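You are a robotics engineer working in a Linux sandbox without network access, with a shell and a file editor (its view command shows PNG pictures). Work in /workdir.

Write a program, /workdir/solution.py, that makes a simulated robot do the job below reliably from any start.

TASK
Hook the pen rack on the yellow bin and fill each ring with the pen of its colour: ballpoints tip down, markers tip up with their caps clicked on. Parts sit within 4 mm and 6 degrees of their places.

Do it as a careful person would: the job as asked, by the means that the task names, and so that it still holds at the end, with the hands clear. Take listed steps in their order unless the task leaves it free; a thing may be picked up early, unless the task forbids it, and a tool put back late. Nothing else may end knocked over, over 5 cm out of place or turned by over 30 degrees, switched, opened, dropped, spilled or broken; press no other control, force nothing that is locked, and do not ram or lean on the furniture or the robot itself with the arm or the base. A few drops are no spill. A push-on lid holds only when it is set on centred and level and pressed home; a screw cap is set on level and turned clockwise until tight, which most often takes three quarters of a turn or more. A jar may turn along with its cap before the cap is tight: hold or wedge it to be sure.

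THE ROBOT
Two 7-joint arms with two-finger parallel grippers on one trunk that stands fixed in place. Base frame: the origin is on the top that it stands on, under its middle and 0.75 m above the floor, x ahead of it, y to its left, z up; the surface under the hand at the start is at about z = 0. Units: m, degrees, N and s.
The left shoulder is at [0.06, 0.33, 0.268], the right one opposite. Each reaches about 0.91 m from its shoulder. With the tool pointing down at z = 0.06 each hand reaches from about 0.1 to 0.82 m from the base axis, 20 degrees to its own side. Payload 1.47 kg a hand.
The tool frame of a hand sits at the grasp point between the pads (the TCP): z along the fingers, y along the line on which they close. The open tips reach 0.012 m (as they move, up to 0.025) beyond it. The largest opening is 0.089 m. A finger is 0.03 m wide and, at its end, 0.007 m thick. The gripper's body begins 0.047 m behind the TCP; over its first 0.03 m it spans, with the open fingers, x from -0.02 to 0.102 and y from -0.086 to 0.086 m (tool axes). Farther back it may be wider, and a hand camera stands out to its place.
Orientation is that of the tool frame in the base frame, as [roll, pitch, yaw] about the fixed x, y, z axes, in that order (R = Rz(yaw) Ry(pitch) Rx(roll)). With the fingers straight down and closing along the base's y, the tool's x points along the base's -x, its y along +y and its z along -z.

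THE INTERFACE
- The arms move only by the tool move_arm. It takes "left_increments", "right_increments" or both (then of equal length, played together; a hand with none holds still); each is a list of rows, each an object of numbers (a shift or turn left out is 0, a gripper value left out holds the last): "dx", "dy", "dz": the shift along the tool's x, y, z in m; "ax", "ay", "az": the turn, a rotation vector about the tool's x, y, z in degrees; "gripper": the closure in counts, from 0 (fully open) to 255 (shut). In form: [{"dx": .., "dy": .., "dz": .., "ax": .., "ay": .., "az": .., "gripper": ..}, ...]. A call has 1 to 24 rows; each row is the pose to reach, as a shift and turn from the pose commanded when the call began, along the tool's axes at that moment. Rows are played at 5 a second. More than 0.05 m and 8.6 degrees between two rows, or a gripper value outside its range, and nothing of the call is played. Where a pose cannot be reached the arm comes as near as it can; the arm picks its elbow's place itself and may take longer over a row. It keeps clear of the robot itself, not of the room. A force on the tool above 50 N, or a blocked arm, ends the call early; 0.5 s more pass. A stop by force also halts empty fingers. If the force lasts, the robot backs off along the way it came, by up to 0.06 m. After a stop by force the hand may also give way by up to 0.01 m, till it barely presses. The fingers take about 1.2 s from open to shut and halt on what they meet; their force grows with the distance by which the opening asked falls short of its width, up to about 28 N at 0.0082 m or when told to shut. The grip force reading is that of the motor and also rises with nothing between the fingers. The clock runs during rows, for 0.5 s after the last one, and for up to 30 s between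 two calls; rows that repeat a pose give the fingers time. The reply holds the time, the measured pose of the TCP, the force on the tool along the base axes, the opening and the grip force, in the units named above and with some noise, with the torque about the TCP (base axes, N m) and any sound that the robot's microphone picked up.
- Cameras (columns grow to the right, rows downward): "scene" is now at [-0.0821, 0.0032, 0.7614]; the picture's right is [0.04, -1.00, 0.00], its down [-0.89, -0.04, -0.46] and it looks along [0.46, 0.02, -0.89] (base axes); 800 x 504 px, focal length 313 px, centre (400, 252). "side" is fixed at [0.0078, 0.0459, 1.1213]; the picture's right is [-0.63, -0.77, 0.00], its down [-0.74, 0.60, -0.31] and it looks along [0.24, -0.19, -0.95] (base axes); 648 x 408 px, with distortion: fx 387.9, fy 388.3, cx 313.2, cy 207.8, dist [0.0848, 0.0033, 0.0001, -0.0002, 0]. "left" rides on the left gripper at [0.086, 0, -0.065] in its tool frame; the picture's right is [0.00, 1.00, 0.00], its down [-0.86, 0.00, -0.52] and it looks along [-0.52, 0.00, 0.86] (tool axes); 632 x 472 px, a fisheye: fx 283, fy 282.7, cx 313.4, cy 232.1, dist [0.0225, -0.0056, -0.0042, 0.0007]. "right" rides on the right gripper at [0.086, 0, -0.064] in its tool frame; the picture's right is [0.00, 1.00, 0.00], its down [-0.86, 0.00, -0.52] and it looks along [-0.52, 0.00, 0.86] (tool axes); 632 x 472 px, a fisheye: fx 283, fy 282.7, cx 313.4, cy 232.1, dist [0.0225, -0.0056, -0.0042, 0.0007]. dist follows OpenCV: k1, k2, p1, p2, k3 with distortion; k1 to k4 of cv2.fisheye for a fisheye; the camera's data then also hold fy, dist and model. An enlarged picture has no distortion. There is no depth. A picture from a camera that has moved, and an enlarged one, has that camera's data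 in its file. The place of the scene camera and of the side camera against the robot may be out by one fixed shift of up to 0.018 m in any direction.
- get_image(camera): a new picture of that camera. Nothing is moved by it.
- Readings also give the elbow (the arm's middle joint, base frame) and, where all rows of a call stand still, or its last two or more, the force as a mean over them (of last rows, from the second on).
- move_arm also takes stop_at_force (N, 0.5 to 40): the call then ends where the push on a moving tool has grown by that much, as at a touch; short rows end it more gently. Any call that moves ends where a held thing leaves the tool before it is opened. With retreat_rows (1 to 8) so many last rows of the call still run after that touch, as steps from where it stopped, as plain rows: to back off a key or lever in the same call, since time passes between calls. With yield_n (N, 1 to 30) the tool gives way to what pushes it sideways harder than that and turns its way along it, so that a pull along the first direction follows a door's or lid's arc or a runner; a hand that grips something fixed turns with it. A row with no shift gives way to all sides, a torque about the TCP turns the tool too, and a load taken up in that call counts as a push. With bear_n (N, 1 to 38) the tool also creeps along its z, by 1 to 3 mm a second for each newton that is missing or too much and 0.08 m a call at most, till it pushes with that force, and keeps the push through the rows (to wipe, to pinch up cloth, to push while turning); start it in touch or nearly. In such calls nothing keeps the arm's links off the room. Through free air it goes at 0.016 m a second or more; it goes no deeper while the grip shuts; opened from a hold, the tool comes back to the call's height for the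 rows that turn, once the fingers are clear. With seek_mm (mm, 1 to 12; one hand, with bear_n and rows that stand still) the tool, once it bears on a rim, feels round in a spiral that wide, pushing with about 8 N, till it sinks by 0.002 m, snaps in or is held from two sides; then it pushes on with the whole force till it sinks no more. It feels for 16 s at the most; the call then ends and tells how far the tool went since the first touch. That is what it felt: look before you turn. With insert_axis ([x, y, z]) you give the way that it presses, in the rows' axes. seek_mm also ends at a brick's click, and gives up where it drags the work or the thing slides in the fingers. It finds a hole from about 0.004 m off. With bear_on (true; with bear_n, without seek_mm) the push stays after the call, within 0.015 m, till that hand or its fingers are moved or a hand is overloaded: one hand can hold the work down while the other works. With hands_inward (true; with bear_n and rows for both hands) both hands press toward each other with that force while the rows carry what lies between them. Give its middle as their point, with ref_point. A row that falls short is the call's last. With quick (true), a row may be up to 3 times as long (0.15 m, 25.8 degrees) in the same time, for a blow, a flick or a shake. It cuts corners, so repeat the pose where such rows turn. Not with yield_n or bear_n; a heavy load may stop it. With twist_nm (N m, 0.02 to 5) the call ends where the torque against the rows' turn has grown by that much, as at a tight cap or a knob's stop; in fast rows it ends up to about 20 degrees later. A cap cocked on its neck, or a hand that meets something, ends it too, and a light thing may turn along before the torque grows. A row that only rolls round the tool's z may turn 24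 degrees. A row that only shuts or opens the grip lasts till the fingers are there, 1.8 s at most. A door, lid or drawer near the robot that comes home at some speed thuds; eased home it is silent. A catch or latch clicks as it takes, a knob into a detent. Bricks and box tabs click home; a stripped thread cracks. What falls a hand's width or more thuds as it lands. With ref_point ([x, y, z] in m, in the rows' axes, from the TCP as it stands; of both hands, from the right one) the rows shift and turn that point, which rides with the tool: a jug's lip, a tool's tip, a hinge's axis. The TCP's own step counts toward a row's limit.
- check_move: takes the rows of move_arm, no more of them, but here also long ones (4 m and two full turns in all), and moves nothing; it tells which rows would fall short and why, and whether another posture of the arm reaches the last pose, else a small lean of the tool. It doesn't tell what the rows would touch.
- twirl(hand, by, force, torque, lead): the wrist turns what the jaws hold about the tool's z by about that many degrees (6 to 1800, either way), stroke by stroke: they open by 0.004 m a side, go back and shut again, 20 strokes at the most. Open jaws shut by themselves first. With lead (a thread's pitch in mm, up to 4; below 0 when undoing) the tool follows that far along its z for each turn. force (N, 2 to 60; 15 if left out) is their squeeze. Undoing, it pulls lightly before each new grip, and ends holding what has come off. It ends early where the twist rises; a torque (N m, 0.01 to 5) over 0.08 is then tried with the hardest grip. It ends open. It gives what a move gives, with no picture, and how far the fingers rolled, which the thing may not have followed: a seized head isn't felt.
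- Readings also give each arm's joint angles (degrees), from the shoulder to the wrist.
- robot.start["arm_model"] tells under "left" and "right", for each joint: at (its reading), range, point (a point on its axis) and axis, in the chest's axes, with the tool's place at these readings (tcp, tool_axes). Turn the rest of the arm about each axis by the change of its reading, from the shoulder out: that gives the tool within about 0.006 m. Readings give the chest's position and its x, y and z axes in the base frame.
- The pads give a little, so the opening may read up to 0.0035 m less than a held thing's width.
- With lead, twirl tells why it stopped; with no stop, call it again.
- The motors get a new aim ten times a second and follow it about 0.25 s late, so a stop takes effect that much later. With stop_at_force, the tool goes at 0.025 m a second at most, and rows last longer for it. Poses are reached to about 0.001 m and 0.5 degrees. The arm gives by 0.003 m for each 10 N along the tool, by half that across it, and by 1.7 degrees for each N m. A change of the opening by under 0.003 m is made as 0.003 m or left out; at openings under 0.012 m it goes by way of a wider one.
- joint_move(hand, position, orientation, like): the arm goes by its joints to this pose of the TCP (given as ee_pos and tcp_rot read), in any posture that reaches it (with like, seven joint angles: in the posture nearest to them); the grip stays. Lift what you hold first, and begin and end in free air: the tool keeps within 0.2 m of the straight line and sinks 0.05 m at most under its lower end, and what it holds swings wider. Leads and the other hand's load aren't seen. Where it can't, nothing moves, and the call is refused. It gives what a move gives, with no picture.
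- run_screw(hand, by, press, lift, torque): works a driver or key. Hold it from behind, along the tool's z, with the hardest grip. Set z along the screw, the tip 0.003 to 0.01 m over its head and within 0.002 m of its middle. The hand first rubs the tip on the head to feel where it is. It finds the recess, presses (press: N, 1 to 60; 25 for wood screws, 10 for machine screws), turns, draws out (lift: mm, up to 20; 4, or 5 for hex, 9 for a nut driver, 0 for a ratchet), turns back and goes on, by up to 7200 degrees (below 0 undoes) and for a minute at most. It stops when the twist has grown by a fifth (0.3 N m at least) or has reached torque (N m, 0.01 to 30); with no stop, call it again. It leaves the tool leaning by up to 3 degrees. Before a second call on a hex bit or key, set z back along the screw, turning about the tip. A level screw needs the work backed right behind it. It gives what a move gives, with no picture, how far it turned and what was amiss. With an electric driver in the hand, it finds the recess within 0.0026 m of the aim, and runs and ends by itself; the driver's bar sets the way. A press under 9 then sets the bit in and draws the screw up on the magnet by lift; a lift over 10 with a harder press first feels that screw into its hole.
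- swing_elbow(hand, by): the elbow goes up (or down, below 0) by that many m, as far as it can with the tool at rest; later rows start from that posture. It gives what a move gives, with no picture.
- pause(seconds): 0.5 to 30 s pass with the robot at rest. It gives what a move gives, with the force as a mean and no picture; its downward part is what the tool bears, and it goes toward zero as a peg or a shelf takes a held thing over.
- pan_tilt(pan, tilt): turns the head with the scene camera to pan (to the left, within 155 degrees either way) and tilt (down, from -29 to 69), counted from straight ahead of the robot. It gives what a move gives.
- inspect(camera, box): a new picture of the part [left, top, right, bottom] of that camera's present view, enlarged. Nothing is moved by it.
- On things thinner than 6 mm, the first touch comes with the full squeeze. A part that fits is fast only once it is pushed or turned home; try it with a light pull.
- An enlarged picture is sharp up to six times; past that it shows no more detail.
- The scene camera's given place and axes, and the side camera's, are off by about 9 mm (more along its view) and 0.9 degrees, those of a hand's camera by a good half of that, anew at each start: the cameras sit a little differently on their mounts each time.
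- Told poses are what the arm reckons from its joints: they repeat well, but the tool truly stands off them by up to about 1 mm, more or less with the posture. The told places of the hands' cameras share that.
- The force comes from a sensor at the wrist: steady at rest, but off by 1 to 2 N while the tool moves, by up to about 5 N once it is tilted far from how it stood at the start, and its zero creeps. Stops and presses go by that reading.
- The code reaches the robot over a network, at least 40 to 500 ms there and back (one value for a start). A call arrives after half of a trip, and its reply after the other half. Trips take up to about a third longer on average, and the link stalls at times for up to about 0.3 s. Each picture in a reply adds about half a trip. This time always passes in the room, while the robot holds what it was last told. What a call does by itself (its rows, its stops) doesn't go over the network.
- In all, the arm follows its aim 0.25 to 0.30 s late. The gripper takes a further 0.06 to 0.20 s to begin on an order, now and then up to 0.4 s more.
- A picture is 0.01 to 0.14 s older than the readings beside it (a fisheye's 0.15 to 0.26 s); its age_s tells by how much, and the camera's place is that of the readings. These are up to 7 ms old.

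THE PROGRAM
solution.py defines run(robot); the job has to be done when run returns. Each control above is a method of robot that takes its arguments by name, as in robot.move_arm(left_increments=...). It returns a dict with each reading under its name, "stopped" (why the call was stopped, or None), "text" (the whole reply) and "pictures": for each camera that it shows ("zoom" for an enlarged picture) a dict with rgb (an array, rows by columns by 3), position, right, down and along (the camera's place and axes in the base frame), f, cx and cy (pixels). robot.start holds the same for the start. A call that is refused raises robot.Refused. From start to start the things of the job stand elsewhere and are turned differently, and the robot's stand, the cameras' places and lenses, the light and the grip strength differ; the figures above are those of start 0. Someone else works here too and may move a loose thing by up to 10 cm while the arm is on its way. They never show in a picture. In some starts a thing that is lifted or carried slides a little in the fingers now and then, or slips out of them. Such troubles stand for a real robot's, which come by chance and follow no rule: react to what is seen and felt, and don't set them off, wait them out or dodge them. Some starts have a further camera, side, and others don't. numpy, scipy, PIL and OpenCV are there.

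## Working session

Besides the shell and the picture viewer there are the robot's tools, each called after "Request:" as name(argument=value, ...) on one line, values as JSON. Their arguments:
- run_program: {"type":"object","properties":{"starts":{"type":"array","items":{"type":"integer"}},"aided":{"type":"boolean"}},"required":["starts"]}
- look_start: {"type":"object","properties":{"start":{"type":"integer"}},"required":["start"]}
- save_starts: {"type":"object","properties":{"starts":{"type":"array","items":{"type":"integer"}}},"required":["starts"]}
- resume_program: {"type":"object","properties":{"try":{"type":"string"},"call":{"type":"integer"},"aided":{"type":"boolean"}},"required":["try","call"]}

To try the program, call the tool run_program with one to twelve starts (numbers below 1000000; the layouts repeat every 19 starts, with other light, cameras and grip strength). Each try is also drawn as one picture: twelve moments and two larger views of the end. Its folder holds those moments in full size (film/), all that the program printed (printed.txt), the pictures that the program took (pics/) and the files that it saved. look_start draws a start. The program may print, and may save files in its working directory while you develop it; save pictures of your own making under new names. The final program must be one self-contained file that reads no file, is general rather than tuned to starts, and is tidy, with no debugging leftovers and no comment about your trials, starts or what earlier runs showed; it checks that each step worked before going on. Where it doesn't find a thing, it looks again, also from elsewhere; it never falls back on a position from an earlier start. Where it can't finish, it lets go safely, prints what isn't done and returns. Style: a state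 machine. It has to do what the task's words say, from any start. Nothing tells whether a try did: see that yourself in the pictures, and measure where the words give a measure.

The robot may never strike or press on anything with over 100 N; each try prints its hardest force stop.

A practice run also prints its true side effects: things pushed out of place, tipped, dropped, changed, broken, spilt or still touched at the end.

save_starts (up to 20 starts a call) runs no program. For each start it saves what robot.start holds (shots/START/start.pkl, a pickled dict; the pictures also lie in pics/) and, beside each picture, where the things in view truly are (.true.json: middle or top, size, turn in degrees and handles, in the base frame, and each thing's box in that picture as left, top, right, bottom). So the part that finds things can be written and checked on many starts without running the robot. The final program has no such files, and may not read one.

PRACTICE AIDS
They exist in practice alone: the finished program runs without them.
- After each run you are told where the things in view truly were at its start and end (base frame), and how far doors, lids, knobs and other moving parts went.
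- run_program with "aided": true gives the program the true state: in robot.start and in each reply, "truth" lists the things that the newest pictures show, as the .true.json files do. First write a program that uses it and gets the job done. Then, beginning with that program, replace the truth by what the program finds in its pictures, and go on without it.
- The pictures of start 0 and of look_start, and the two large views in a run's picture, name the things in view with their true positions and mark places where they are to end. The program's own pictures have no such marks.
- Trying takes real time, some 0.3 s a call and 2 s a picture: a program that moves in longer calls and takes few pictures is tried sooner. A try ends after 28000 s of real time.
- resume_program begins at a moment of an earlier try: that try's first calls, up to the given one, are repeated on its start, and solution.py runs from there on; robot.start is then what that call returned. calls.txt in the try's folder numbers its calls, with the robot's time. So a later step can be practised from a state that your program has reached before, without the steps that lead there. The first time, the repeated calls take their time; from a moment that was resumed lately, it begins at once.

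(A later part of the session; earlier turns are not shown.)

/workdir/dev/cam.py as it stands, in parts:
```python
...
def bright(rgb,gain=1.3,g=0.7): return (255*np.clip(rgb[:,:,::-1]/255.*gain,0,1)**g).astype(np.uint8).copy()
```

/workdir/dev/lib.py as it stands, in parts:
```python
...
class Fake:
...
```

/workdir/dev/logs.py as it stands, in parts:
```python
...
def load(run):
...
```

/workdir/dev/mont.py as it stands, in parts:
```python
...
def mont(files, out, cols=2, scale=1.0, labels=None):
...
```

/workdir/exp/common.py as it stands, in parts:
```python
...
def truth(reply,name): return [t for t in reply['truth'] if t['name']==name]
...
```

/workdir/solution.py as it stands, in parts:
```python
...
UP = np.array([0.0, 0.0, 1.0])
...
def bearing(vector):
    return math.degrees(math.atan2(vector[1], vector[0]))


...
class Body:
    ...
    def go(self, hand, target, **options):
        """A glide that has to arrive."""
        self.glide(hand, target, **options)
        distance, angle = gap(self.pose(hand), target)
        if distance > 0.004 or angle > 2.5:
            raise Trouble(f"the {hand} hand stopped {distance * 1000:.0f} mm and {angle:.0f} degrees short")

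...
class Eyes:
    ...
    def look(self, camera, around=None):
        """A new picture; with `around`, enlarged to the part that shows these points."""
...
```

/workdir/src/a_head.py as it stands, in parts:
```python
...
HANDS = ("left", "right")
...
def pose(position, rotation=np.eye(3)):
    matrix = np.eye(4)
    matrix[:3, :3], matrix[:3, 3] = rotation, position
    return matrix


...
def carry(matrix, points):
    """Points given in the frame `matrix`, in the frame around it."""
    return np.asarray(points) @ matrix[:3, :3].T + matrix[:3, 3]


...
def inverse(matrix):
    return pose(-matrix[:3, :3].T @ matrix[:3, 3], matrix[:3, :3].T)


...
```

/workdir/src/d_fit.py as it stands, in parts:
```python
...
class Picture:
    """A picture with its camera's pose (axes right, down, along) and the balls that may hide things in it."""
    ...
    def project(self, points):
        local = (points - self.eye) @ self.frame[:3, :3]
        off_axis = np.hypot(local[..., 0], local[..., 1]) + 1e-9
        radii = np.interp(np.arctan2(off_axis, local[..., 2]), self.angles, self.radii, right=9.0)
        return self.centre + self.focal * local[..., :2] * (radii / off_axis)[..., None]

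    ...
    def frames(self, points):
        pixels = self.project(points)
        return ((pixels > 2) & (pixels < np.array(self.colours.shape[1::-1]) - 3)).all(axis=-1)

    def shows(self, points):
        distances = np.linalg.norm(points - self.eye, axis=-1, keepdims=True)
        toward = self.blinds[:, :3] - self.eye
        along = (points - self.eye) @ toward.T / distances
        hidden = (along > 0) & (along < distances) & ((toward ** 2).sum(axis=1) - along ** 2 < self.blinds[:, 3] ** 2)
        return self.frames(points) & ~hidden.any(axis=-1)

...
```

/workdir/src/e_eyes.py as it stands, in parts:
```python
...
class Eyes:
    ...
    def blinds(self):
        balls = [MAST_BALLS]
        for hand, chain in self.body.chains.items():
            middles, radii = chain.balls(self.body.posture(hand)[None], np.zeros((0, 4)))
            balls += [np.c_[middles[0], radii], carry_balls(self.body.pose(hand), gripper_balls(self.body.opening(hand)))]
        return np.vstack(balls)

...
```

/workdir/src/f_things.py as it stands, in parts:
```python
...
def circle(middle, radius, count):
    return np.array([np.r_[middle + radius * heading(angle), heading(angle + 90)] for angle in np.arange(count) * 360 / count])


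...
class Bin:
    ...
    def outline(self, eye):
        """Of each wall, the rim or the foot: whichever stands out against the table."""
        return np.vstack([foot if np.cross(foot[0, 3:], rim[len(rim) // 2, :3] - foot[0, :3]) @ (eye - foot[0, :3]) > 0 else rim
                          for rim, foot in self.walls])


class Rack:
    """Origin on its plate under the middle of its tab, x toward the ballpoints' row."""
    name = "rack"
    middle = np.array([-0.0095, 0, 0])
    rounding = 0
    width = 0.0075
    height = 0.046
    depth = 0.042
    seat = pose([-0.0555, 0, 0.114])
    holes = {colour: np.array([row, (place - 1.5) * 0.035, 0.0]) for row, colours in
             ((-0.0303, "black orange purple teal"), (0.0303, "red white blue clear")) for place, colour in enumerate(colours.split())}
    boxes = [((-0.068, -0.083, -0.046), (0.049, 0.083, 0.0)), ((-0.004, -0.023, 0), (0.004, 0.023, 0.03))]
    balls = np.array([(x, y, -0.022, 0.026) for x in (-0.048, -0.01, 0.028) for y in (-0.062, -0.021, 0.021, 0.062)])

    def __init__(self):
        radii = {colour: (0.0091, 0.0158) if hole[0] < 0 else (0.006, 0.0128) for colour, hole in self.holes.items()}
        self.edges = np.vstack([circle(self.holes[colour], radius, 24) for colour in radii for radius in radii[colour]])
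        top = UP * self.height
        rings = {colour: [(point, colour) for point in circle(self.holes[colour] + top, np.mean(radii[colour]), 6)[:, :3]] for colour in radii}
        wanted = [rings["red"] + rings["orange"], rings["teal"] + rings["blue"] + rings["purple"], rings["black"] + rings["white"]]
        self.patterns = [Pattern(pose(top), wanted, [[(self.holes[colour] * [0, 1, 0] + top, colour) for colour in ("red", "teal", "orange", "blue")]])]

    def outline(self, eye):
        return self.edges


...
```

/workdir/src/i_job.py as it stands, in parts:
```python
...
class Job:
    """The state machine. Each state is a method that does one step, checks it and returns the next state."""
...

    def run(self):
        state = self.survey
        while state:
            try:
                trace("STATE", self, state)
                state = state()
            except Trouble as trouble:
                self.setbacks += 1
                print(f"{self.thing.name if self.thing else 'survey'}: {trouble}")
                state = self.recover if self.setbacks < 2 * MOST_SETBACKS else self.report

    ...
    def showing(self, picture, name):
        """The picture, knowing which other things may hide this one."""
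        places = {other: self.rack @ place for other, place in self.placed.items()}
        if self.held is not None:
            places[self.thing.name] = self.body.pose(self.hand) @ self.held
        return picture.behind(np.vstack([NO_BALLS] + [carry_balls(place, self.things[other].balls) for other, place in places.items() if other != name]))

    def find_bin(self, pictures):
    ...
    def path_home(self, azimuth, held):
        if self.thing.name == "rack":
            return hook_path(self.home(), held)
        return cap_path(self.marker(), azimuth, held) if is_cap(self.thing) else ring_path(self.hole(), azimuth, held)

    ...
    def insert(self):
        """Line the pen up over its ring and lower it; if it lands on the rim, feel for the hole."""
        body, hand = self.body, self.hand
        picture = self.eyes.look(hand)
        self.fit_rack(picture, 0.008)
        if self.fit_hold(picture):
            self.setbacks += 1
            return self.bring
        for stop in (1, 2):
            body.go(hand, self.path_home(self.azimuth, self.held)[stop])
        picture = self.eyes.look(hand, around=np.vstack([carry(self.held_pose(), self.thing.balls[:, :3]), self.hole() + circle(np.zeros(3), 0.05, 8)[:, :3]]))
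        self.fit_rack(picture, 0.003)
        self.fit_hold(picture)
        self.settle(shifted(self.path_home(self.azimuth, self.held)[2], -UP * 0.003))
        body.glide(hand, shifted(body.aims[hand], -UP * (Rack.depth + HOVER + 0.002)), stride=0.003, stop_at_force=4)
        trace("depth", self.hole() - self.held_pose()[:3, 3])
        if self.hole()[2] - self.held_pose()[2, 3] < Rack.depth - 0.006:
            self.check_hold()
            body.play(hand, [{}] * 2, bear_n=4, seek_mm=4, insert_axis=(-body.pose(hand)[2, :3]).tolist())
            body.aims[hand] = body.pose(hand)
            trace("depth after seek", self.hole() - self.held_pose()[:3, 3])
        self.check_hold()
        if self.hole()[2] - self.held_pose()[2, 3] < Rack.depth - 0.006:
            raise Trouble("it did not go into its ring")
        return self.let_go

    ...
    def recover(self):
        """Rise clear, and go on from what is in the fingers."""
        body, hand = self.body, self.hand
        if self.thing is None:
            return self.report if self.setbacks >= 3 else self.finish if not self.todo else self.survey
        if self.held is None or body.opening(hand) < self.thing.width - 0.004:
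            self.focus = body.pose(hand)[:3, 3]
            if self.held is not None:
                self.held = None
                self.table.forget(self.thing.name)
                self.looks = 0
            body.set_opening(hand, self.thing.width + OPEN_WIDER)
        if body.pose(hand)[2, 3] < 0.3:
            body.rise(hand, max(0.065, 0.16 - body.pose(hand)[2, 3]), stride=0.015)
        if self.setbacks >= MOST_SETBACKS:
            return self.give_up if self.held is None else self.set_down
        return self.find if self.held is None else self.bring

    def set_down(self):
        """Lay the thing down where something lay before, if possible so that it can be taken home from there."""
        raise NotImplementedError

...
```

View /workdir/start0/pics/000_scene.png

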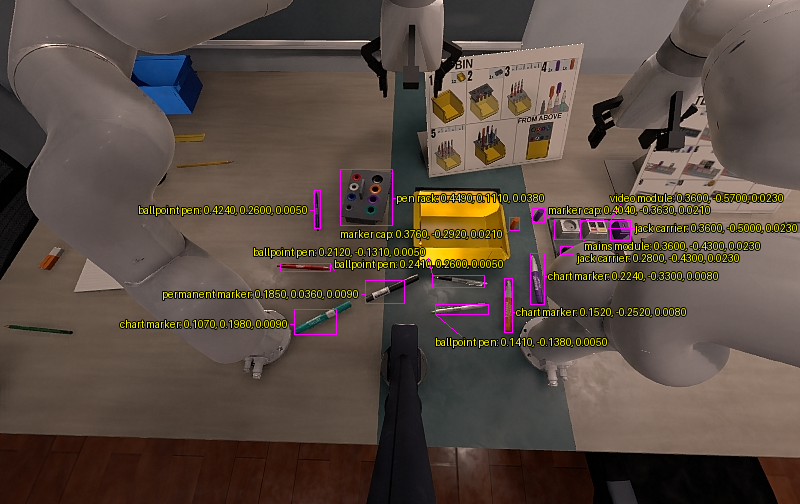

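```bash
cd /workdir; cat dev/lib.py dev/feas.py dev/logs.py dev/mont.py dev/t9.py exp/e6.py dev/build.sh; cat start0/pics/000_scene.true.json 2>/dev/null | head -50; ls shots/0 shots/0/pics; ls runs
```

```text
import sys,pickle,os; sys.path.insert(0,'dev')
exec(''.join(open(f).read() for f in sorted(__import__('glob').glob('src/*.py'))))
from cam import bright
from mont import mont
from logs import load
def trace(*a): pass
TRUTH=pickle.load(open('dev/truth.pkl','rb'))
class Fake:
    def __init__(s,start): s.start=start
def start_pictures(k,cams=('scene','left','right')):
    s=pickle.load(open(f'shots/{k}/start.pkl','rb')); b=Body(Fake(s)); E=Eyes(b); out=[]
    for c in cams:
        if c in HANDS: E.calibrate(c,s['pictures'][c])
        out.append(Picture(s['pictures'][c],b.pose(c)@E.mounts[c] if c in HANDS else None,E.blinds())); out[-1].cam=c; out[-1].k=k
    return out
def run_pictures(run):
    L=load(run); b=Body(Fake(L[0][2])); E=Eyes(b); out=[]
    for h in HANDS: E.calibrate(h,L[0][2]['pictures'][h])
    for i,(n,a,r) in enumerate(L):
        if 'left_ee_pos' in r: b.reading=r
        if n in('get_image','inspect'):
            c=a['camera']; p=Picture(list(r['pictures'].values())[0],b.pose(c)@E.mounts[c] if c in HANDS else None,E.blinds())
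            p.cam=c; p.k=int(run.split('start')[-1]); p.call=i; p.truth=r.get('truth'); p.reading=b.reading; p.tool=b.pose(c) if c in HANDS else None; out.append(p)
    return out
def crop(p,F,xr,yr,res=0.0007,gain=1.3):
    x=np.arange(*xr,res); y=np.arange(*yr,res)[::-1]; X=np.stack(np.broadcast_arrays(x[None],y[:,None],0.),-1)
    return bright(np.exp(p.sample(carry(F,X)))-15,gain,0.8)
import sys; sys.path.insert(0,'dev')
from lib import *
def truepose(TH,n,k):
    x,y,a=TRUTH[k%19][n]; return level_pose(x,y,0,a)@TH[n].patterns[0].rest
def setup(k):
    s=pickle.load(open(f'shots/{k}/start.pkl','rb')); J=Job(Fake(s)); b=J.body; TH=J.things
    def swing(hand,posture):
        T=b.chains[hand].tool(posture[None])[0]; b.reading=dict(b.reading); b.reading[hand+'_joint angles']=np.degrees(posture); b.reading[hand+'_ee_pos']=T[:3,3]; b.reading[hand+'_tcp_rot']=Rotation.from_matrix(T[:3,:3]).as_euler('xyz',degrees=True); b.aims[hand]=T; J.swings+=1
    b.swing=swing; J.swings=0
    J.eyes.look=lambda *a,**k:None; J.eyes.calibrate=lambda *a:True; J.table.note=lambda *a:None
    J.survey()
    J.bin=truepose(TH,'bin',k); J.planner.seen_around=J.bin[:3,3]
    J.planner.tall=cKDTree(carry(J.bin@level_pose(0.13,0.3,0,-10),[(x,y,0) for x in np.arange(-0.19,0.2,0.02) for y in(-0.07,-0.03,0.0)])[:,:2])
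    for n in J.todo: J.table.sightings[n]=[Sighting(1,1,0.001,truepose(TH,n,k))]
    return J
if __name__=='__main__':
  for k in map(int,sys.argv[1:]):
    J=setup(k); b=J.body; out=[]; t=time.time()
    while J.todo:
        J.choose(); J.find(); J.rest=J.sighting.pose; J.furnish(); tr=J.best_transfer(J.rest); n=J.thing.name; tag=n[:3]+'C'*('cap' in n)
        if n=='rack': J.rack=J.bin@Rack.seat
        J.azimuth=0
        if tr is None:
            pl=sorted([p for h in HANDS for p in J.planner.plans(h,rake_paths(J.thing,J.rest),gripper_balls(RAKE_OPENING))],key=lambda p:p.cost) if 'cap' not in n else []
            out.append(f'{tag}:NONE'+','.join(f'{p.hand[0]}{p.choice}/{p.cost:.1f}' for p in pl[:2]))
        else:
            o=f'{tag}:{tr.hand[0]}{tr.grip.kind if tr.grip.kind!="top" else ""}/{tr.cost:.1f}'
            try:
                J.move(tr.hand,tr.posture); J.held=inverse(tr.grip.tool); b.reading[tr.hand+'_gripper_width']=J.thing.width
                q,ok=b.chains[tr.hand].solve(shifted(J.rest@tr.grip.tool,UP*0.13),tr.posture[None]); b.swing(tr.hand,q[0]); J.swings-=1
                if J.bring().__name__=='set_down': o+='RELAY'
                elif n!='rack': o+=f'@{wrap(J.azimuth-bearing(J.rack[:3,0])):.0f}'
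            except Trouble as e: o+=f'[{e}]'
            out.append(o)
        J.held=None; J.placed[n]=inverse(J.rack)@J.home(); J.todo.pop(0)
    print(k,' '.join(out),J.swings,round(time.time()-t),flush=True)
import pickle,cv2,numpy as np,glob
def load(run):
    run=run if '/' in run else 'runs/'+run
    out=[]; f=open(run+'/log.pkl','rb')
    while True:
        try: n,a,r=pickle.load(f)
        except EOFError: return out
        for p in r.get('pictures',{}).values(): p['rgb']=cv2.imdecode(p['rgb'],cv2.IMREAD_COLOR)
        out.append((n,a,r))
import sys, cv2, numpy as np
def mont(files, out, cols=2, scale=1.0, labels=None):
    ims=[cv2.imread(f) if isinstance(f,str) else f for f in files]
    ims=[cv2.resize(i,None,fx=scale,fy=scale,interpolation=cv2.INTER_AREA if scale<1 else cv2.INTER_CUBIC) for i in ims]
    h=max(i.shape[0] for i in ims); w=max(i.shape[1] for i in ims)
    rows=(len(ims)+cols-1)//cols
    M=np.zeros((rows*h,cols*w,3),np.uint8)
    for k,i in enumerate(ims):
        r,c=divmod(k,cols)
        M[r*h:r*h+i.shape[0],c*w:c*w+i.shape[1]]=i
        lab=labels[k] if labels else (files[k].split('/')[-1] if isinstance(files[k],str) else '')
        cv2.putText(M,str(lab),(c*w+4,r*h+16),cv2.FONT_HERSHEY_SIMPLEX,0.5,(0,255,255),1)
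    cv2.imwrite(out,M)
if __name__=='__main__':
    mont(sys.argv[4:],sys.argv[1],int(sys.argv[2]),float(sys.argv[3]))
import sys; sys.path.insert(0,'dev')
from lib import *
def overlay(p,pts,F,pad=15,size=480,gain=1.2,extra=None):
    px=p.project(carry(F,pts[:,:3])); lo=np.maximum(px.min(0)-pad,0).astype(int); hi=np.minimum(px.max(0)+pad,p.data['rgb'].shape[1::-1]).astype(int)
    im=bright(p.data['rgb'][lo[1]:hi[1],lo[0]:hi[0]],gain,0.8); s=size/max(im.shape[:2]); im=cv2.resize(im,None,fx=s,fy=s,interpolation=cv2.INTER_CUBIC)
    for q in px: cv2.circle(im,tuple(np.rint((q-lo+0.5)*s-0.5).astype(int)),1,(255,0,255),-1)
    return im
if __name__=='__main__':
    TH=make_things(); ims=[]
    P=[p for r in('013_start5','013_start17','013_start102') for p in run_pictures(r)]
    for i in (0,3,8,10,15,17):
        p=P[i]; x,y,a=TRUTH[p.k%19]['bin']; ims.append(overlay(p,TH['bin'].edges[::3],level_pose(x,y,0,a)))
    mont(ims,'dev/m.png',3,1,['']*6)
def run(robot):
    robot=Logged(robot); b=Body(robot); P=Planner(b); E=Eyes(b); s=robot.start
    for h in HANDS: print('cal',E.calibrate(h,s['pictures'][h]))
    T=pose([0.33,-0.25,0.36],fingers_down(-90))
    pl=P.plans('right',[[T]],gripper_balls(0.088)); P.travel('right',pl[0].posture); P.parked['right']=b.posture('right')
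    C=pose([0.33,0.03,0.42],np.column_stack([[-1,0,0],[0,0,-1],[0,-1,0]]))
    opts=[C@pose([0,0,0],turn('z',r)@turn('x',a))@inverse(CAMERA_MOUNT) for a in(0,-10,-20) for r in(0,90,180,270)]
    pl=P.plans('left',[[o] for o in opts],gripper_balls(0.088)); print([(round(p.cost,1),p.choice) for p in pl])
    P.travel('left',pl[0].posture)
    for yaw in(-90,0):
        if yaw==0: b.go('right',pose(T[:3,3],fingers_down(-180)))
        for w in((0.026,0.018,0.0095) if yaw else (0.018,)):
            b.set_opening('right',w); print(b.opening('right'))
            E.look('left',around=carry(b.pose('right'),[(x,y,z) for x in(-0.07,0.07) for y in(-0.08,0.08) for z in(-0.16,0.03)]))
        E.look('left',around=carry(b.pose('right'),[(x,y,z) for x in(-0.01,0.01) for y in(-0.025,0.025) for z in(-0.01,0.03)]))
#!/bin/bash
# usage: build.sh parts...
cat "$@" > /workdir/solution.py
shots/0:
pics
start.pkl

shots/0/pics:
000_left.json
000_left.png
000_left.true.json
000_right.json
000_right.png
000_right.true.json
000_scene.json
000_scene.png
000_scene.true.json
000_side.json
000_side.png
000_side.true.json
002_start1
003_start18
004_start1
005_start1
006_start1
007_start1
008_start1
009_start1
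010_start1
013_start100
013_start102
013_start17
013_start5
014_start1
015_start1
016_start1
```

```bash
cd /workdir; cat > exp/harness.py <<'EOF'


# ================================================================ development harness
import base64, os, pickle, time, traceback, zlib
np.set_printoptions(precision=4, suppress=True, linewidth=200)
DEV = {}


def short(a):
    if isinstance(a, np.ndarray) and a.shape == (4, 4):
        return f"<{np.round(a[:3, 3] * 1000, 1)} rv{np.round(Rotation.from_matrix(a[:3, :3]).as_rotvec(degrees=True), 1)} yaw{bearing(a[:3, 0]):.1f}>"
    if isinstance(a, (float, np.floating)):
        return f"{a:.4f}"
    if isinstance(a, tuple) and hasattr(a, "_fields"):
        return "(" + " ".join(f"{k}={short(v)}" for k, v in zip(a._fields, a) if k not in ("posture", "tool")) + ")"
    if isinstance(a, list):
        return "[" + " ".join(map(short, a)) + "]"
    return str(a)


def plain(x):
    if isinstance(x, tuple) and hasattr(x, "_fields"):
        return ("NT", type(x).__name__, [plain(v) for v in x])
    if isinstance(x, (Bin, Rack, Round)):
        return ("THING", x.name)
    if isinstance(x, cKDTree):
        return ("TREE", np.array(x.data))
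    if isinstance(x, dict):
        return {k: plain(v) for k, v in x.items()}
    if isinstance(x, list):
        return [plain(v) for v in x]
    return x


def rich(x, things):
    if isinstance(x, tuple) and len(x) and isinstance(x[0], str):
        if x[0] == "NT":
            return globals()[x[1]](*[rich(v, things) for v in x[2]])
        if x[0] == "THING":
            return things[x[1]]
        if x[0] == "TREE":
            return cKDTree(x[1])
    if isinstance(x, dict):
        return {k: rich(v, things) for k, v in x.items()}
    if isinstance(x, list):
        return [rich(v, things) for v in x]
    return x


SKIP = ("body", "planner", "eyes", "things", "table", "robot", "chains", "views", "reading", "random")


def snapshot(job):
    return {part: plain({k: v for k, v in vars(o).items() if k not in SKIP}) for part, o in
            (("job", job), ("body", job.body), ("planner", job.planner), ("eyes", job.eyes), ("table", job.table))}


def restore(job, data):
    for part, o in (("job", job), ("body", job.body), ("planner", job.planner), ("eyes", job.eyes), ("table", job.table)):
        vars(o).update(rich(data[part], job.things))


def trace(*a):
    if "robot" not in DEV:
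        return
    r = DEV["robot"]
    if a[0] == "STATE":
        job, state = a[1:]
        line = f"--- {r.n} t={job.body.reading['time']:.0f} real={time.time() - DEV['t0']:.0f} {state.__name__} {job.thing.name if job.thing else ''} {job.hand}"
        pickle.dump((r.n, state.__name__, snapshot(job)), DEV["states"])
        DEV["states"].flush()
        if DEV.get("stop") and DEV["stop"](job, state.__name__):
            raise StopIteration
    else:
        line = f"    {r.n} " + " ".join(short(x) for x in a)
    print(line, file=DEV["trace"], flush=True)


class Logged:
    def __init__(self, robot, start=None, n=0):
        self._r = robot
        self.Refused = robot.Refused
        self.start = start or robot.start
        self.file = open("log.pkl", "wb")
        self.n = n
        self.dump("start", {}, self.start)

    def dump(self, name, args, reply):
        r = dict(reply, n=self.n)
        r["pictures"] = {k: dict(p, rgb=cv2.imencode(".jpg", p["rgb"], [cv2.IMWRITE_JPEG_QUALITY, 97, cv2.IMWRITE_JPEG_SAMPLING_FACTOR, cv2.IMWRITE_JPEG_SAMPLING_FACTOR_444])[1]) for k, p in (reply.get("pictures") or {}).items()}
        pickle.dump((name, args, r), self.file)
        self.file.flush()

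    def __getattr__(self, name):
        def call(**args):
            try:
                reply = getattr(self._r, name)(**args)
            except self.Refused as e:
                self.n += 1
                self.dump(name, args, {"refused": str(e)})
                raise
            self.n += 1
            self.dump(name, args, reply)
            if reply.get("stopped"):
                trace("stopped", reply["stopped"])
            return reply
        return call


_print = print


def print(*a, **k):
    _print(*a, **k)
    if "file" not in k and "trace" in DEV:
        _print("!!!", *a, file=DEV["trace"], flush=True)


def run(robot):
    DEV.update(trace=open("trace.txt", "w"), states=open("states.pkl", "wb"), t0=time.time(), stop=STOP)
    if RESUME:
        n, name, data, start = pickle.loads(zlib.decompress(base64.b85decode(RESUME)))
        start["pictures"] = {k: dict(p, rgb=np.zeros(p["rgb"], np.uint8)) for k, p in start["pictures"].items()}
        logged = DEV["robot"] = Logged(robot, start, n)
        job = Job(logged)
        restore(job, data)
        job.body.reading = robot.start if "left_ee_pos" in robot.start else logged.pause(seconds=0.5)
        first = getattr(job, FIRST or name)
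    else:
        job = Job(DEV.setdefault("robot", Logged(robot)))
        first = job.survey
    try:
        EXPERIMENT(job) if EXPERIMENT else job.run(first)
    except StopIteration:
        pass
    except Exception:
        print(traceback.format_exc())
    print(f"sim {job.body.reading['time']:.0f} s, real {time.time() - DEV['t0']:.0f} s, calls {DEV['robot'].n}")
EOF
cat > dev/build.py <<'EOF'
"""build.py [--resume RUN CALL [STATE]] [--stop EXPR] [--exp FILE]"""
import sys,glob,pickle,zlib,base64,argparse
sys.path.insert(0,'dev')
from logs import load
ap=argparse.ArgumentParser(); ap.add_argument('--resume',nargs='+'); ap.add_argument('--stop'); ap.add_argument('--exp'); ap.add_argument('--first'); a=ap.parse_args()
src=''.join(open(f).read() for f in sorted(glob.glob('src/*.py')))+open('exp/harness.py').read()
res=None
if a.resume:
    run,call=a.resume[0],int(a.resume[1]); f=open(f'runs/{run}/states.pkl','rb'); S=[]
    while True:
        try: S.append(pickle.load(f))
        except EOFError: break
    S=[s for s in S if s[0]==call and (len(a.resume)<3 or s[1]==a.resume[2])]
    n,name,data=S[0]; start=pickle.load(open(f'runs/{run}/log.pkl','rb'))[2]
    import cv2
    start['pictures']={k:dict(p,rgb=cv2.imdecode(p['rgb'],1).shape) for k,p in start['pictures'].items()}
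    res=base64.b85encode(zlib.compress(pickle.dumps((n,name,data,start)))).decode(); print('resume at',n,name)
src+=f"\n\nRESUME = {res!r}\nFIRST = {a.first!r}\nEXPERIMENT = None\nSTOP = {'lambda job, state: '+a.stop if a.stop else None}\n"
if a.exp: src+=open(a.exp).read()
open('solution.py','w').write(src); compile(src,'solution.py','exec')
EOF
python3 - <<'EOF'
s=open('/workdir/src/i_job.py').read()
s=s.replace('''        for stop in (1, 2):
            body.go(hand, self.path_home(self.azimuth, self.held)[stop])
        picture = self.eyes.look(hand, around''','''        for stop in (1, 2, 3):
            body.go(hand, self.path_home(self.azimuth, self.held)[stop])
        picture = self.eyes.look(hand, around''')
s=s.replace("self.path_home(self.azimuth, self.held)[2], -UP * 0.003","self.path_home(self.azimuth, self.held)[3], -UP * 0.003")
s=s.replace('''    def run(self):
        state = self.survey
        while''','''    def run(self, state):
        while''')
s=s.replace('''def run(robot):
    Job(robot).run()''','''def run(robot):
    job = Job(robot)
    job.run(job.survey)''')
s=s.replace('''        raise NotImplementedError''','''        return self.report''')
open('/workdir/src/i_job.py','w').write(s)
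EOF
python3 dev/build.py --stop "state=='choose' and len(job.placed)>=3"
```

```text
(no output)
```

Request:
run_program(starts=[1], aided=true)

```text
start 1: the program ran to its end; ended at 185 s after 100 calls; force stops 0; side effects: none; picture: runs/017_start1/film.png
truly, at the start (base frame, m): pen rack middle [0.487, 0.139, 0.038], turned 98.0 degrees; permanent marker middle [0.251, 0.098, 0.009], turned 14.0 degrees; chart marker middle [0.178, -0.211, 0.008], turned 169.0 degrees; chart marker middle [0.189, -0.29, 0.008], turned 167.0 degrees; chart marker middle [0.191, 0.273, 0.009], turned -83.0 degrees; ballpoint pen middle [0.27, 0.278, 0.005], turned 161.0 degrees; ballpoint pen middle [0.186, -0.023, 0.005], turned -173.0 degrees; ballpoint pen middle [0.486, 0.3, 0.005], turned -76.0 degrees; ballpoint pen middle [0.25, -0.075, 0.005], turned -1.0 degrees; marker cap middle [0.455, -0.3, 0.021], turned -125.0 degrees; marker cap middle [0.313, -0.261, 0.021], turned -43.0 degrees; parts bin middle [0.381, -0.086, 0.055], turned -89.0 degrees; marker cap middle [0.264, 0.045, 0.01], turned 14.0 degrees; clear pen button middle [0.249, -0.145, 0.005], slid to -0.0 (shut 0.0, open 0.005); jack carrier middle [0.33, -0.38, 0.023], turned -90.0 degrees; marker cap middle [0.198, 0.219, 0.009], turned -83.0 degrees
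truly, at the end (base frame, m): pen rack middle [0.379, -0.018, 0.106], turned -89.0 degrees; permanent marker middle [0.251, 0.098, 0.009], turned 14.0 degrees; chart marker middle [0.178, -0.211, 0.008], turned 169.0 degrees; chart marker middle [0.189, -0.29, 0.008], turned 167.0 degrees; chart marker middle [0.191, 0.273, 0.009], turned -83.0 degrees; ballpoint pen middle [0.27, 0.278, 0.005], turned 161.0 degrees; ballpoint pen middle [0.186, -0.023, 0.005], turned -173.0 degrees; ballpoint pen middle [0.486, 0.3, 0.005], turned -76.0 degrees; ballpoint pen middle [0.25, -0.075, 0.005], turned -1.0 degrees; marker cap middle [0.455, -0.3, 0.021], turned -125.0 degrees; marker cap middle [0.313, -0.261, 0.021], turned -43.0 degrees
truly, parts that move: clear pen button slides from 0 (shut) to 5 (open) mm: -0 at the start, -0 to -0 on the way, -0 at the end; white pen button slides from 0 (shut) to 5 (open) mm: -0 at the start, -0 to -0 on the way, -0 at the end; cable box lid turns from 0 (shut) to 105 (open) degrees: -0 at the start, -0 to -0 on the way, -0 at the end; red pen button slides from 0 (shut) to 5 (open) mm: -0 at the start, -0 to -0 on the way, -0 at the end; blue pen button slides from 0 (shut) to 5 (open) mm: -0 at the start, -0 to -0 on the way, -0 at the end
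rack: the bin is not to be seen
rack: not found
Not done: rack, black, teal, orange, purple, orange cap, purple cap, red, white, blue, clear.
sim 185 s, real 191 s, calls 100
```

```bash
cd /workdir; grep -v swing runs/017_start1/trace.txt | cut -c1-220 | head -80; head -30 runs/017_start1/calls.txt | cut -c1-200
```

```text
--- 0 t=0 real=0 survey  None
--- 6 t=11 real=14 sweep  None
    19 bin <[379.2 -85.6   0. ] rv[  0.    0.  -89.7] yaw-89.7> 0.9837
--- 19 t=31 real=47 choose  right
--- 19 t=31 real=47 find rack right
--- 19 t=31 real=47 approach rack right
    19 sighting (worth=0.8745 match=0.9156 grain=0.0018 pose=<[483.8 149.5  46. ] rv[ 0.  0. 96.] yaw96.0>) (cost=0.5959 hand=right grip=(kind=-90 cost=0))
--- 20 t=42 real=54 examine rack right
    22 rest <[486.2 149.6  46. ] rv[ 0.   0.  97.5] yaw97.5> 0.8646 (worth=1.0023 match=0.9651 grain=0.0008 pose=<[484.8 148.3  46. ] rv[  0.   0. 100.] yaw100.0>)
--- 22 t=43 real=59 grasp rack right
--- 26 t=53 real=66 bring rack right
    26 deliveries [(cost=0.3837 hand=right choice=0)]
--- 27 t=57 real=69 hook rack right
    29 hold <[-1.   1.   0.6] rv[-0.2 -0.1  0.2] yaw0.2> 0.9109
    29 bin <[379.8 -86.4   0. ] rv[  0.    0.  -89.5] yaw-89.5> 0.9286
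    33 hold <[-0.1  0.1  0.1] rv[0.2 0.2 0. ] yaw0.0> 0.9076
    33 bin <[379.9 -85.1   0. ] rv[  0.    0.  -89.5] yaw-89.5> 0.9426
    39 stopped stopped in row 6 (right hand): the force on the tool changed by as much as was asked; the commanded pose now lies on the row's line, as far along as the tool got
    39 height -0.0010
--- 39 t=72 real=85 let_go rack right
--- 42 t=75 real=87 check rack right
    44 bin <[376.6 -81.1   0. ] rv[  0.    0.  -89.1] yaw-89.1> 0.6402
    44 bin <[376.6 -81.2   0. ] rv[  0.    0.  -89.1] yaw-89.1> 0.6464
!!! rack: the bin is not to be seen
--- 44 t=76 real=90 recover rack right
--- 46 t=80 real=92 find rack right
    46 look at [ 0.55 -0.25  0.  ]
--- 49 t=83 real=98 find rack right
    49 look at [0.7  0.15 0.  ]
--- 55 t=94 real=107 find rack left
    55 look at [0. 0. 0.]
--- 55 t=94 real=107 find rack left
--- 55 t=94 real=107 approach rack left
    55 sighting (worth=0.5374 match=0.5637 grain=0.0018 pose=<[334.8  -5.   46. ] rv[ -0.  -0. -96.] yaw-96.0>) None
--- 55 t=94 real=107 find rack left
    55 look at [ 0.4 -0.5  0. ]
--- 60 t=103 real=115 find rack right
    60 look at [0.1  0.35 0.  ]
--- 64 t=111 real=123 find rack left
    64 look at [-0.1 -0.1  0. ]
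--- 72 t=128 real=138 find rack right
--- 72 t=128 real=138 approach rack right
    72 sighting (worth=0.4959 match=0.6811 grain=0.0046 pose=<[487.7 -22.4  46. ] rv[ -0.  -0. -92.] yaw-92.0>) (cost=0.7604 hand=right grip=(kind=90 cost=0))
--- 76 t=145 real=149 examine rack right
--- 78 t=146 real=153 find rack right
    78 look at [0.55 0.5  0.  ]
--- 85 t=158 real=163 find rack left
    85 look at [ 0.85 -0.4   0.  ]
--- 85 t=158 real=164 find rack left
--- 85 t=158 real=164 approach rack left
    85 sighting (worth=0.3550 match=0.4369 grain=0.0036 pose=<[ 393.  -474.6   46. ] rv[  -0.   -0. -172.] yaw-172.0>) (cost=1.3387 hand=right grip=(kind=90 cost=0))
--- 89 t=167 real=169 examine rack right
--- 91 t=168 real=175 find rack right
--- 91 t=168 real=175 approach rack right
    91 sighting (worth=0.4328 match=0.4148 grain=0.0007 pose=<[ 373.4 -511.7   46. ] rv[  -0.   -0. -168.] yaw-168.0>) (cost=0.3070 hand=right grip=(kind=90 cost=0))
--- 92 t=171 real=176 examine rack right
    94 rest <[ 379.6 -520.    46. ] rv[  -0.    -0.  -174.3] yaw-174.3> 0.2917 (worth=0.4477 match=0.4311 grain=0.0008 pose=<[ 378.4 -513.5   46. ] rv[  -0.   -0. -176.] yaw-176.0>)
--- 94 t=172 real=180 find rack right
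    94 look at [ 0.3 -0.8  0. ]
--- 98 t=178 real=187 find rack right
!!! rack: not found
--- 98 t=178 real=187 give_up rack right
--- 98 t=178 real=187 choose rack right
--- 98 t=178 real=187 finish  right
--- 100 t=185 real=191 report  right
!!! Not done: rack, black, teal, orange, purple, orange cap, purple cap, red, white, blue, clear.
!!! sim 185 s, real 191 s, calls 100
1 2.1 s joint_move
2 4.2 s joint_move
3 6.0 s joint_move
4 9.0 s joint_move
5 11.1 s joint_move
6 11.2 s get_image
7 15.7 s joint_move
8 17.7 s joint_move
9 18.8 s pause
10 18.9 s get_image
11 22.0 s joint_move
12 23.0 s pause
13 23.1 s get_image
14 26.1 s joint_move
15 27.2 s pause
16 27.3 s get_image
17 30.1 s joint_move
18 31.1 s pause
19 31.2 s get_image
20 41.7 s joint_move
21 42.8 s pause
22 42.8 s get_image
23 46.3 s move_arm
24 49.3 s move_arm
25 50.9 s move_arm
26 53.0 s move_arm
27 56.9 s joint_move
28 58.0 s pause
29 58.0 s get_image
30 59.6 s move_arm
```

View /workdir/runs/017_start1/film.png

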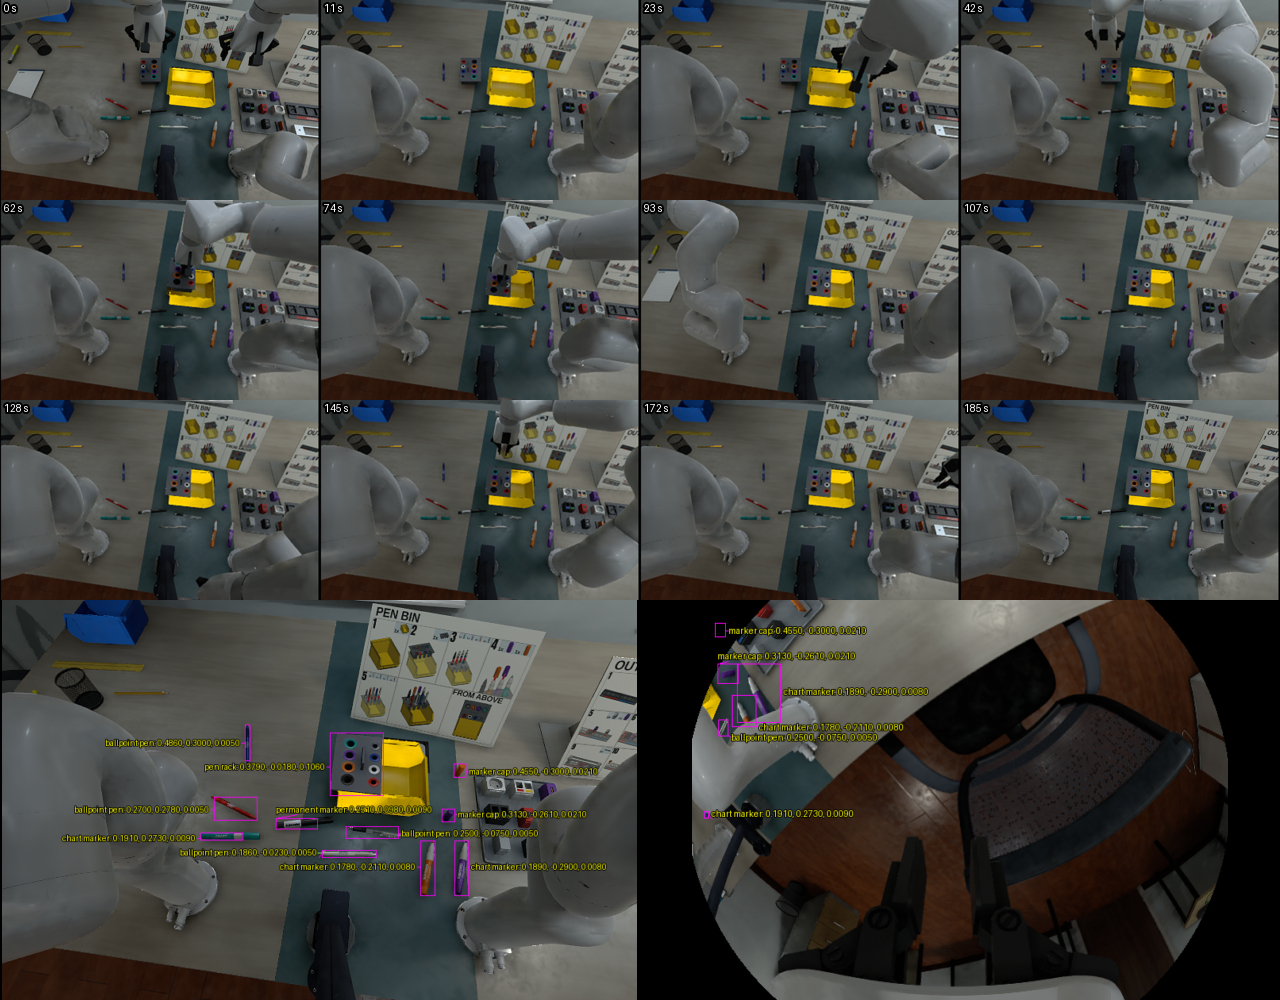

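```bash
cd /workdir; cat > dev/rp.py <<'EOF'
import sys,glob; sys.path.insert(0,'dev')
from lib import *
_h=open('exp/harness.py').read(); exec(_h[:_h.index('def trace(')])
def overlay(p,items,pad=15,size=520,gain=1.2,around=None,dot=1):
    """items: list of (points, frame, colour)"""
    pxs=[(p.project(carry(F,pts[:,:3])),p.shows(carry(F,pts[:,:3])),c) for pts,F,c in items]
    al=np.vstack([q[p.frames(carry(F,pts[:,:3]))] for (q,_,_),(pts,F,c) in zip(pxs,items)]) if around is None else p.project(around)
    if around is False or not len(al): al=np.array([[0,0],[2000,2000]])
    lo=np.maximum(al.min(0)-pad,0).astype(int); hi=np.minimum(al.max(0)+pad,p.data['rgb'].shape[1::-1]).astype(int)
    im=bright(p.data['rgb'][lo[1]:hi[1],lo[0]:hi[0]],gain,0.8); s=size/max(im.shape[:2]); im=cv2.resize(im,None,fx=s,fy=s,interpolation=cv2.INTER_CUBIC)
    for px,sh,c in pxs:
        for q,v in zip(px,sh): cv2.circle(im,tuple(np.rint(((q-lo+0.5)*s-0.5)*8).astype(int).clip(-30000,30000)),int(dot*8),c if v else (90,90,90),-1,cv2.LINE_AA,3)
    return im
MAG,GRN,CYA=(255,0,255),(0,255,0),(255,255,0)
class Run:
    def __init__(s,name):
        s.name=os.path.basename(glob.glob(f'runs/{name}*')[0]); s.k=int(s.name.split('start')[-1].split('_')[0]); s.L=load(s.name); s.start=s.L[0][2]
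        s.calls={r.get('n',-1):(n,a,r) for n,a,r in s.L}; s.S=[]; f=open(f'runs/{s.name}/states.pkl','rb')
        while True:
            try: s.S.append(pickle.load(f))
            except EOFError: break
    def reading(s,call):
        while 'left_ee_pos' not in s.calls.get(call,(0,0,{}))[2]: call-=1
        return s.calls[call][2]
    def job(s,call,after=False):
        st=[x for x in s.S if x[0]>=call][0] if after else [x for x in s.S if x[0]<call or x is s.S[0]][-1]
        J=Job(Fake(s.start)); restore(J,st[2]); J.body.reading=s.reading(call); J.state=st[1]; return J
    def pic(s,call):
        J=s.job(call); n,a,r=s.calls[call]; c=a['camera']
        p=Picture(list(r['pictures'].values())[0],J.body.pose(c)@J.eyes.mounts[c] if c in HANDS else None,J.eyes.blinds()); p.truth=r.get('truth'); p.J=J; p.cam=c; p.call=call; p.k=s.k
        return p
    def pics(s,state=None,name=None):
        out=[]
        for c,(n,a,r) in s.calls.items():
            if n in('get_image','inspect') and r.get('pictures'):
                st=[x for x in s.S if x[0]<c or x is s.S[0]][-1]; th=st[2]['job']['thing']
                if (state is None or st[1] in state.split()) and (name is None or (th and th[1] in name.split(','))): out.append(c)
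        return out
def outl(p,thing,F): return thing.outline(carry(inverse(F),p.eye))
EOF
cat > dev/v.py <<'EOF'
import sys; sys.path.insert(0,'dev')
from rp import *
R=Run('017'); ims=[]
for c in (33,44):
    p=R.pic(c); J=p.J; print([(t['name'],t.get('middle'),t.get('turn')) for t in p.truth if 'bin' in t['name'] or 'rack' in t['name']] if p.truth else None)
    ims.append(overlay(p,[(outl(p,J.things['bin'],J.bin),J.bin,MAG),(J.things['rack'].edges,J.bin@Rack.seat,GRN)],size=640))
print(p.truth[0])
mont(ims,'dev/m.png',2,1,['']*6)
EOF
python3 dev/v.py
```

```text
[('pen rack', None, None), ('parts bin', None, None)]
[('pen rack', None, None), ('parts bin', None, None)]
{'name': 'pen rack', 'centre': [0.379, -0.018, 0.106], 'size': [0.117, 0.166, 0.076], 'yaw': -89.0, 'tilt': 0, 'foot_top_z': [0.068, 0.144]}
```

View /workdir/dev/m.png

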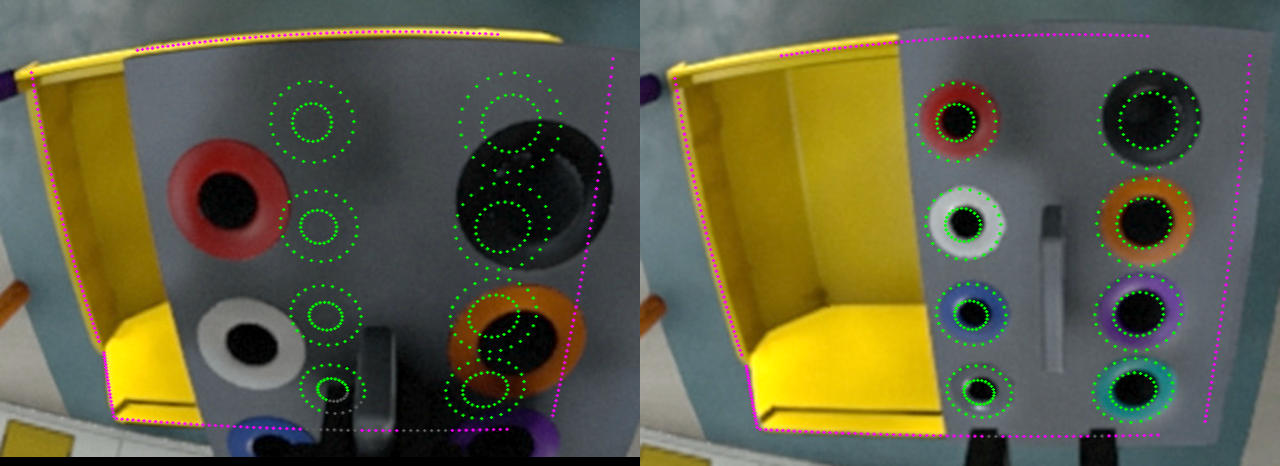

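```bash
cd /workdir; python3 - <<'EOF'
s=open('src/f_things.py').read()
s=s.replace('''    balls = np.array([(x, y, -0.022, 0.026) for x in (-0.048, -0.01, 0.028) for y in (-0.062, -0.021, 0.021, 0.062)])
''','''    balls = np.array([(x, y, -0.028, 0.02) for x in (-0.045, -0.01, 0.025) for y in (-0.058, -0.02, 0.02, 0.058)]
                     + [(x, y, -0.004, 0.015) for x in np.linspace(-0.06, 0.041, 6) for y in np.linspace(-0.075, 0.075, 8)])
''')
open('src/f_things.py','w').write(s)
s=open('src/i_job.py').read()
s=s.replace("for other, place in places.items() if other != name]))","for other, place in places.items()\n                                                       if other != name and (other != \"rack\" or name == \"bin\")]))")
open('src/i_job.py','w').write(s)
EOF
python3 dev/build.py --resume 017_start1 42 --stop "state=='choose' and len(job.placed)>=3 or job.setbacks>=2"
```

```text
resume at 42 check
```

Request:
resume_program(try="017_start1", call=42, aided=true)

```text
start 1: the program ran to its end; ended at 159 s after 51 calls; force stops 0; side effects: teal marker is still touched; picture: runs/018_start1/film.png
truly, at the start (base frame, m): pen rack middle [0.487, 0.139, 0.038], turned 98.0 degrees; permanent marker middle [0.251, 0.098, 0.009], turned 14.0 degrees; chart marker middle [0.178, -0.211, 0.008], turned 169.0 degrees; chart marker middle [0.189, -0.29, 0.008], turned 167.0 degrees; chart marker middle [0.191, 0.273, 0.009], turned -83.0 degrees; ballpoint pen middle [0.27, 0.278, 0.005], turned 161.0 degrees; ballpoint pen middle [0.186, -0.023, 0.005], turned -173.0 degrees; ballpoint pen middle [0.486, 0.3, 0.005], turned -76.0 degrees; ballpoint pen middle [0.25, -0.075, 0.005], turned -1.0 degrees; marker cap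 middle [0.455, -0.3, 0.021], turned -125.0 degrees; marker cap middle [0.313, -0.261, 0.021], turned -43.0 degrees; parts bin middle [0.381, -0.086, 0.055], turned -89.0 degrees; marker cap middle [0.264, 0.045, 0.01], turned 14.0 degrees; clear pen button middle [0.249, -0.145, 0.005], slid to -0.0 (shut 0.0, open 0.005); jack carrier middle [0.33, -0.38, 0.023], turned -90.0 degrees; marker cap middle [0.198, 0.219, 0.009], turned -83.0 degrees
truly, at the end (base frame, m): pen rack middle [0.379, -0.018, 0.106], turned -89.0 degrees; permanent marker middle [0.326, 0.001, 0.14], turned -179.0 degrees; chart marker middle [0.178, -0.211, 0.008], turned 169.0 degrees; chart marker middle [0.189, -0.29, 0.008], turned 167.0 degrees; chart marker middle [0.431, 0.112, 0.222], turned -90.0 degrees; ballpoint pen middle [0.27, 0.278, 0.005], turned 161.0 degrees; ballpoint pen middle [0.186, -0.023, 0.005], turned -173.0 degrees; ballpoint pen middle [0.486, 0.3, 0.005], turned -76.0 degrees; ballpoint pen middle [0.25, -0.075, 0.005], turned -1.0 degrees; marker cap middle [0.455, -0.3, 0.021], turned -125.0 degrees; marker cap middle [0.313, -0.261, 0.021], turned -43.0 degrees; marker cap middle [0.43, 0.112, 0.277], turned -90.0 degrees; marker cap middle [0.326, 0.0, 0.194], turned -179.0 degrees; blue pen button middle [0.418, 0.282, 0.005], slid to -0.0 (shut 0.0, open 0.005); parts bin middle [0.38, -0.083, 0.055], turned -89.0 degrees; cable box lid middle [0.506, -0.1, -0.001], turned to -0.0 degrees (shut 0.0, open 105.0)
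truly, parts that move: clear pen button slides from 0 (shut) to 5 (open) mm: -0 at the start, -0 to -0 on the way, -0 at the end; white pen button slides from 0 (shut) to 5 (open) mm: -0 at the start, -0 to -0 on the way, -0 at the end; cable box lid turns from 0 (shut) to 105 (open) degrees: -0 at the start, -0 to -0 on the way, -0 at the end; red pen button slides from 0 (shut) to 5 (open) mm: -0 at the start, -0 to -0 on the way, -0 at the end; shavings drawer slides from 0 (shut) to 55 (open) mm: 0 at the start, 0 to 0 on the way, 0 at the end; blue pen button slides from 0 (shut) to 5 (open) mm: -0 at the start, -0 to -0 on the way, -0 at the end
teal: the rack is not where it was
teal: the rack is not where it was
sim 159 s, real 99 s, calls 93
```

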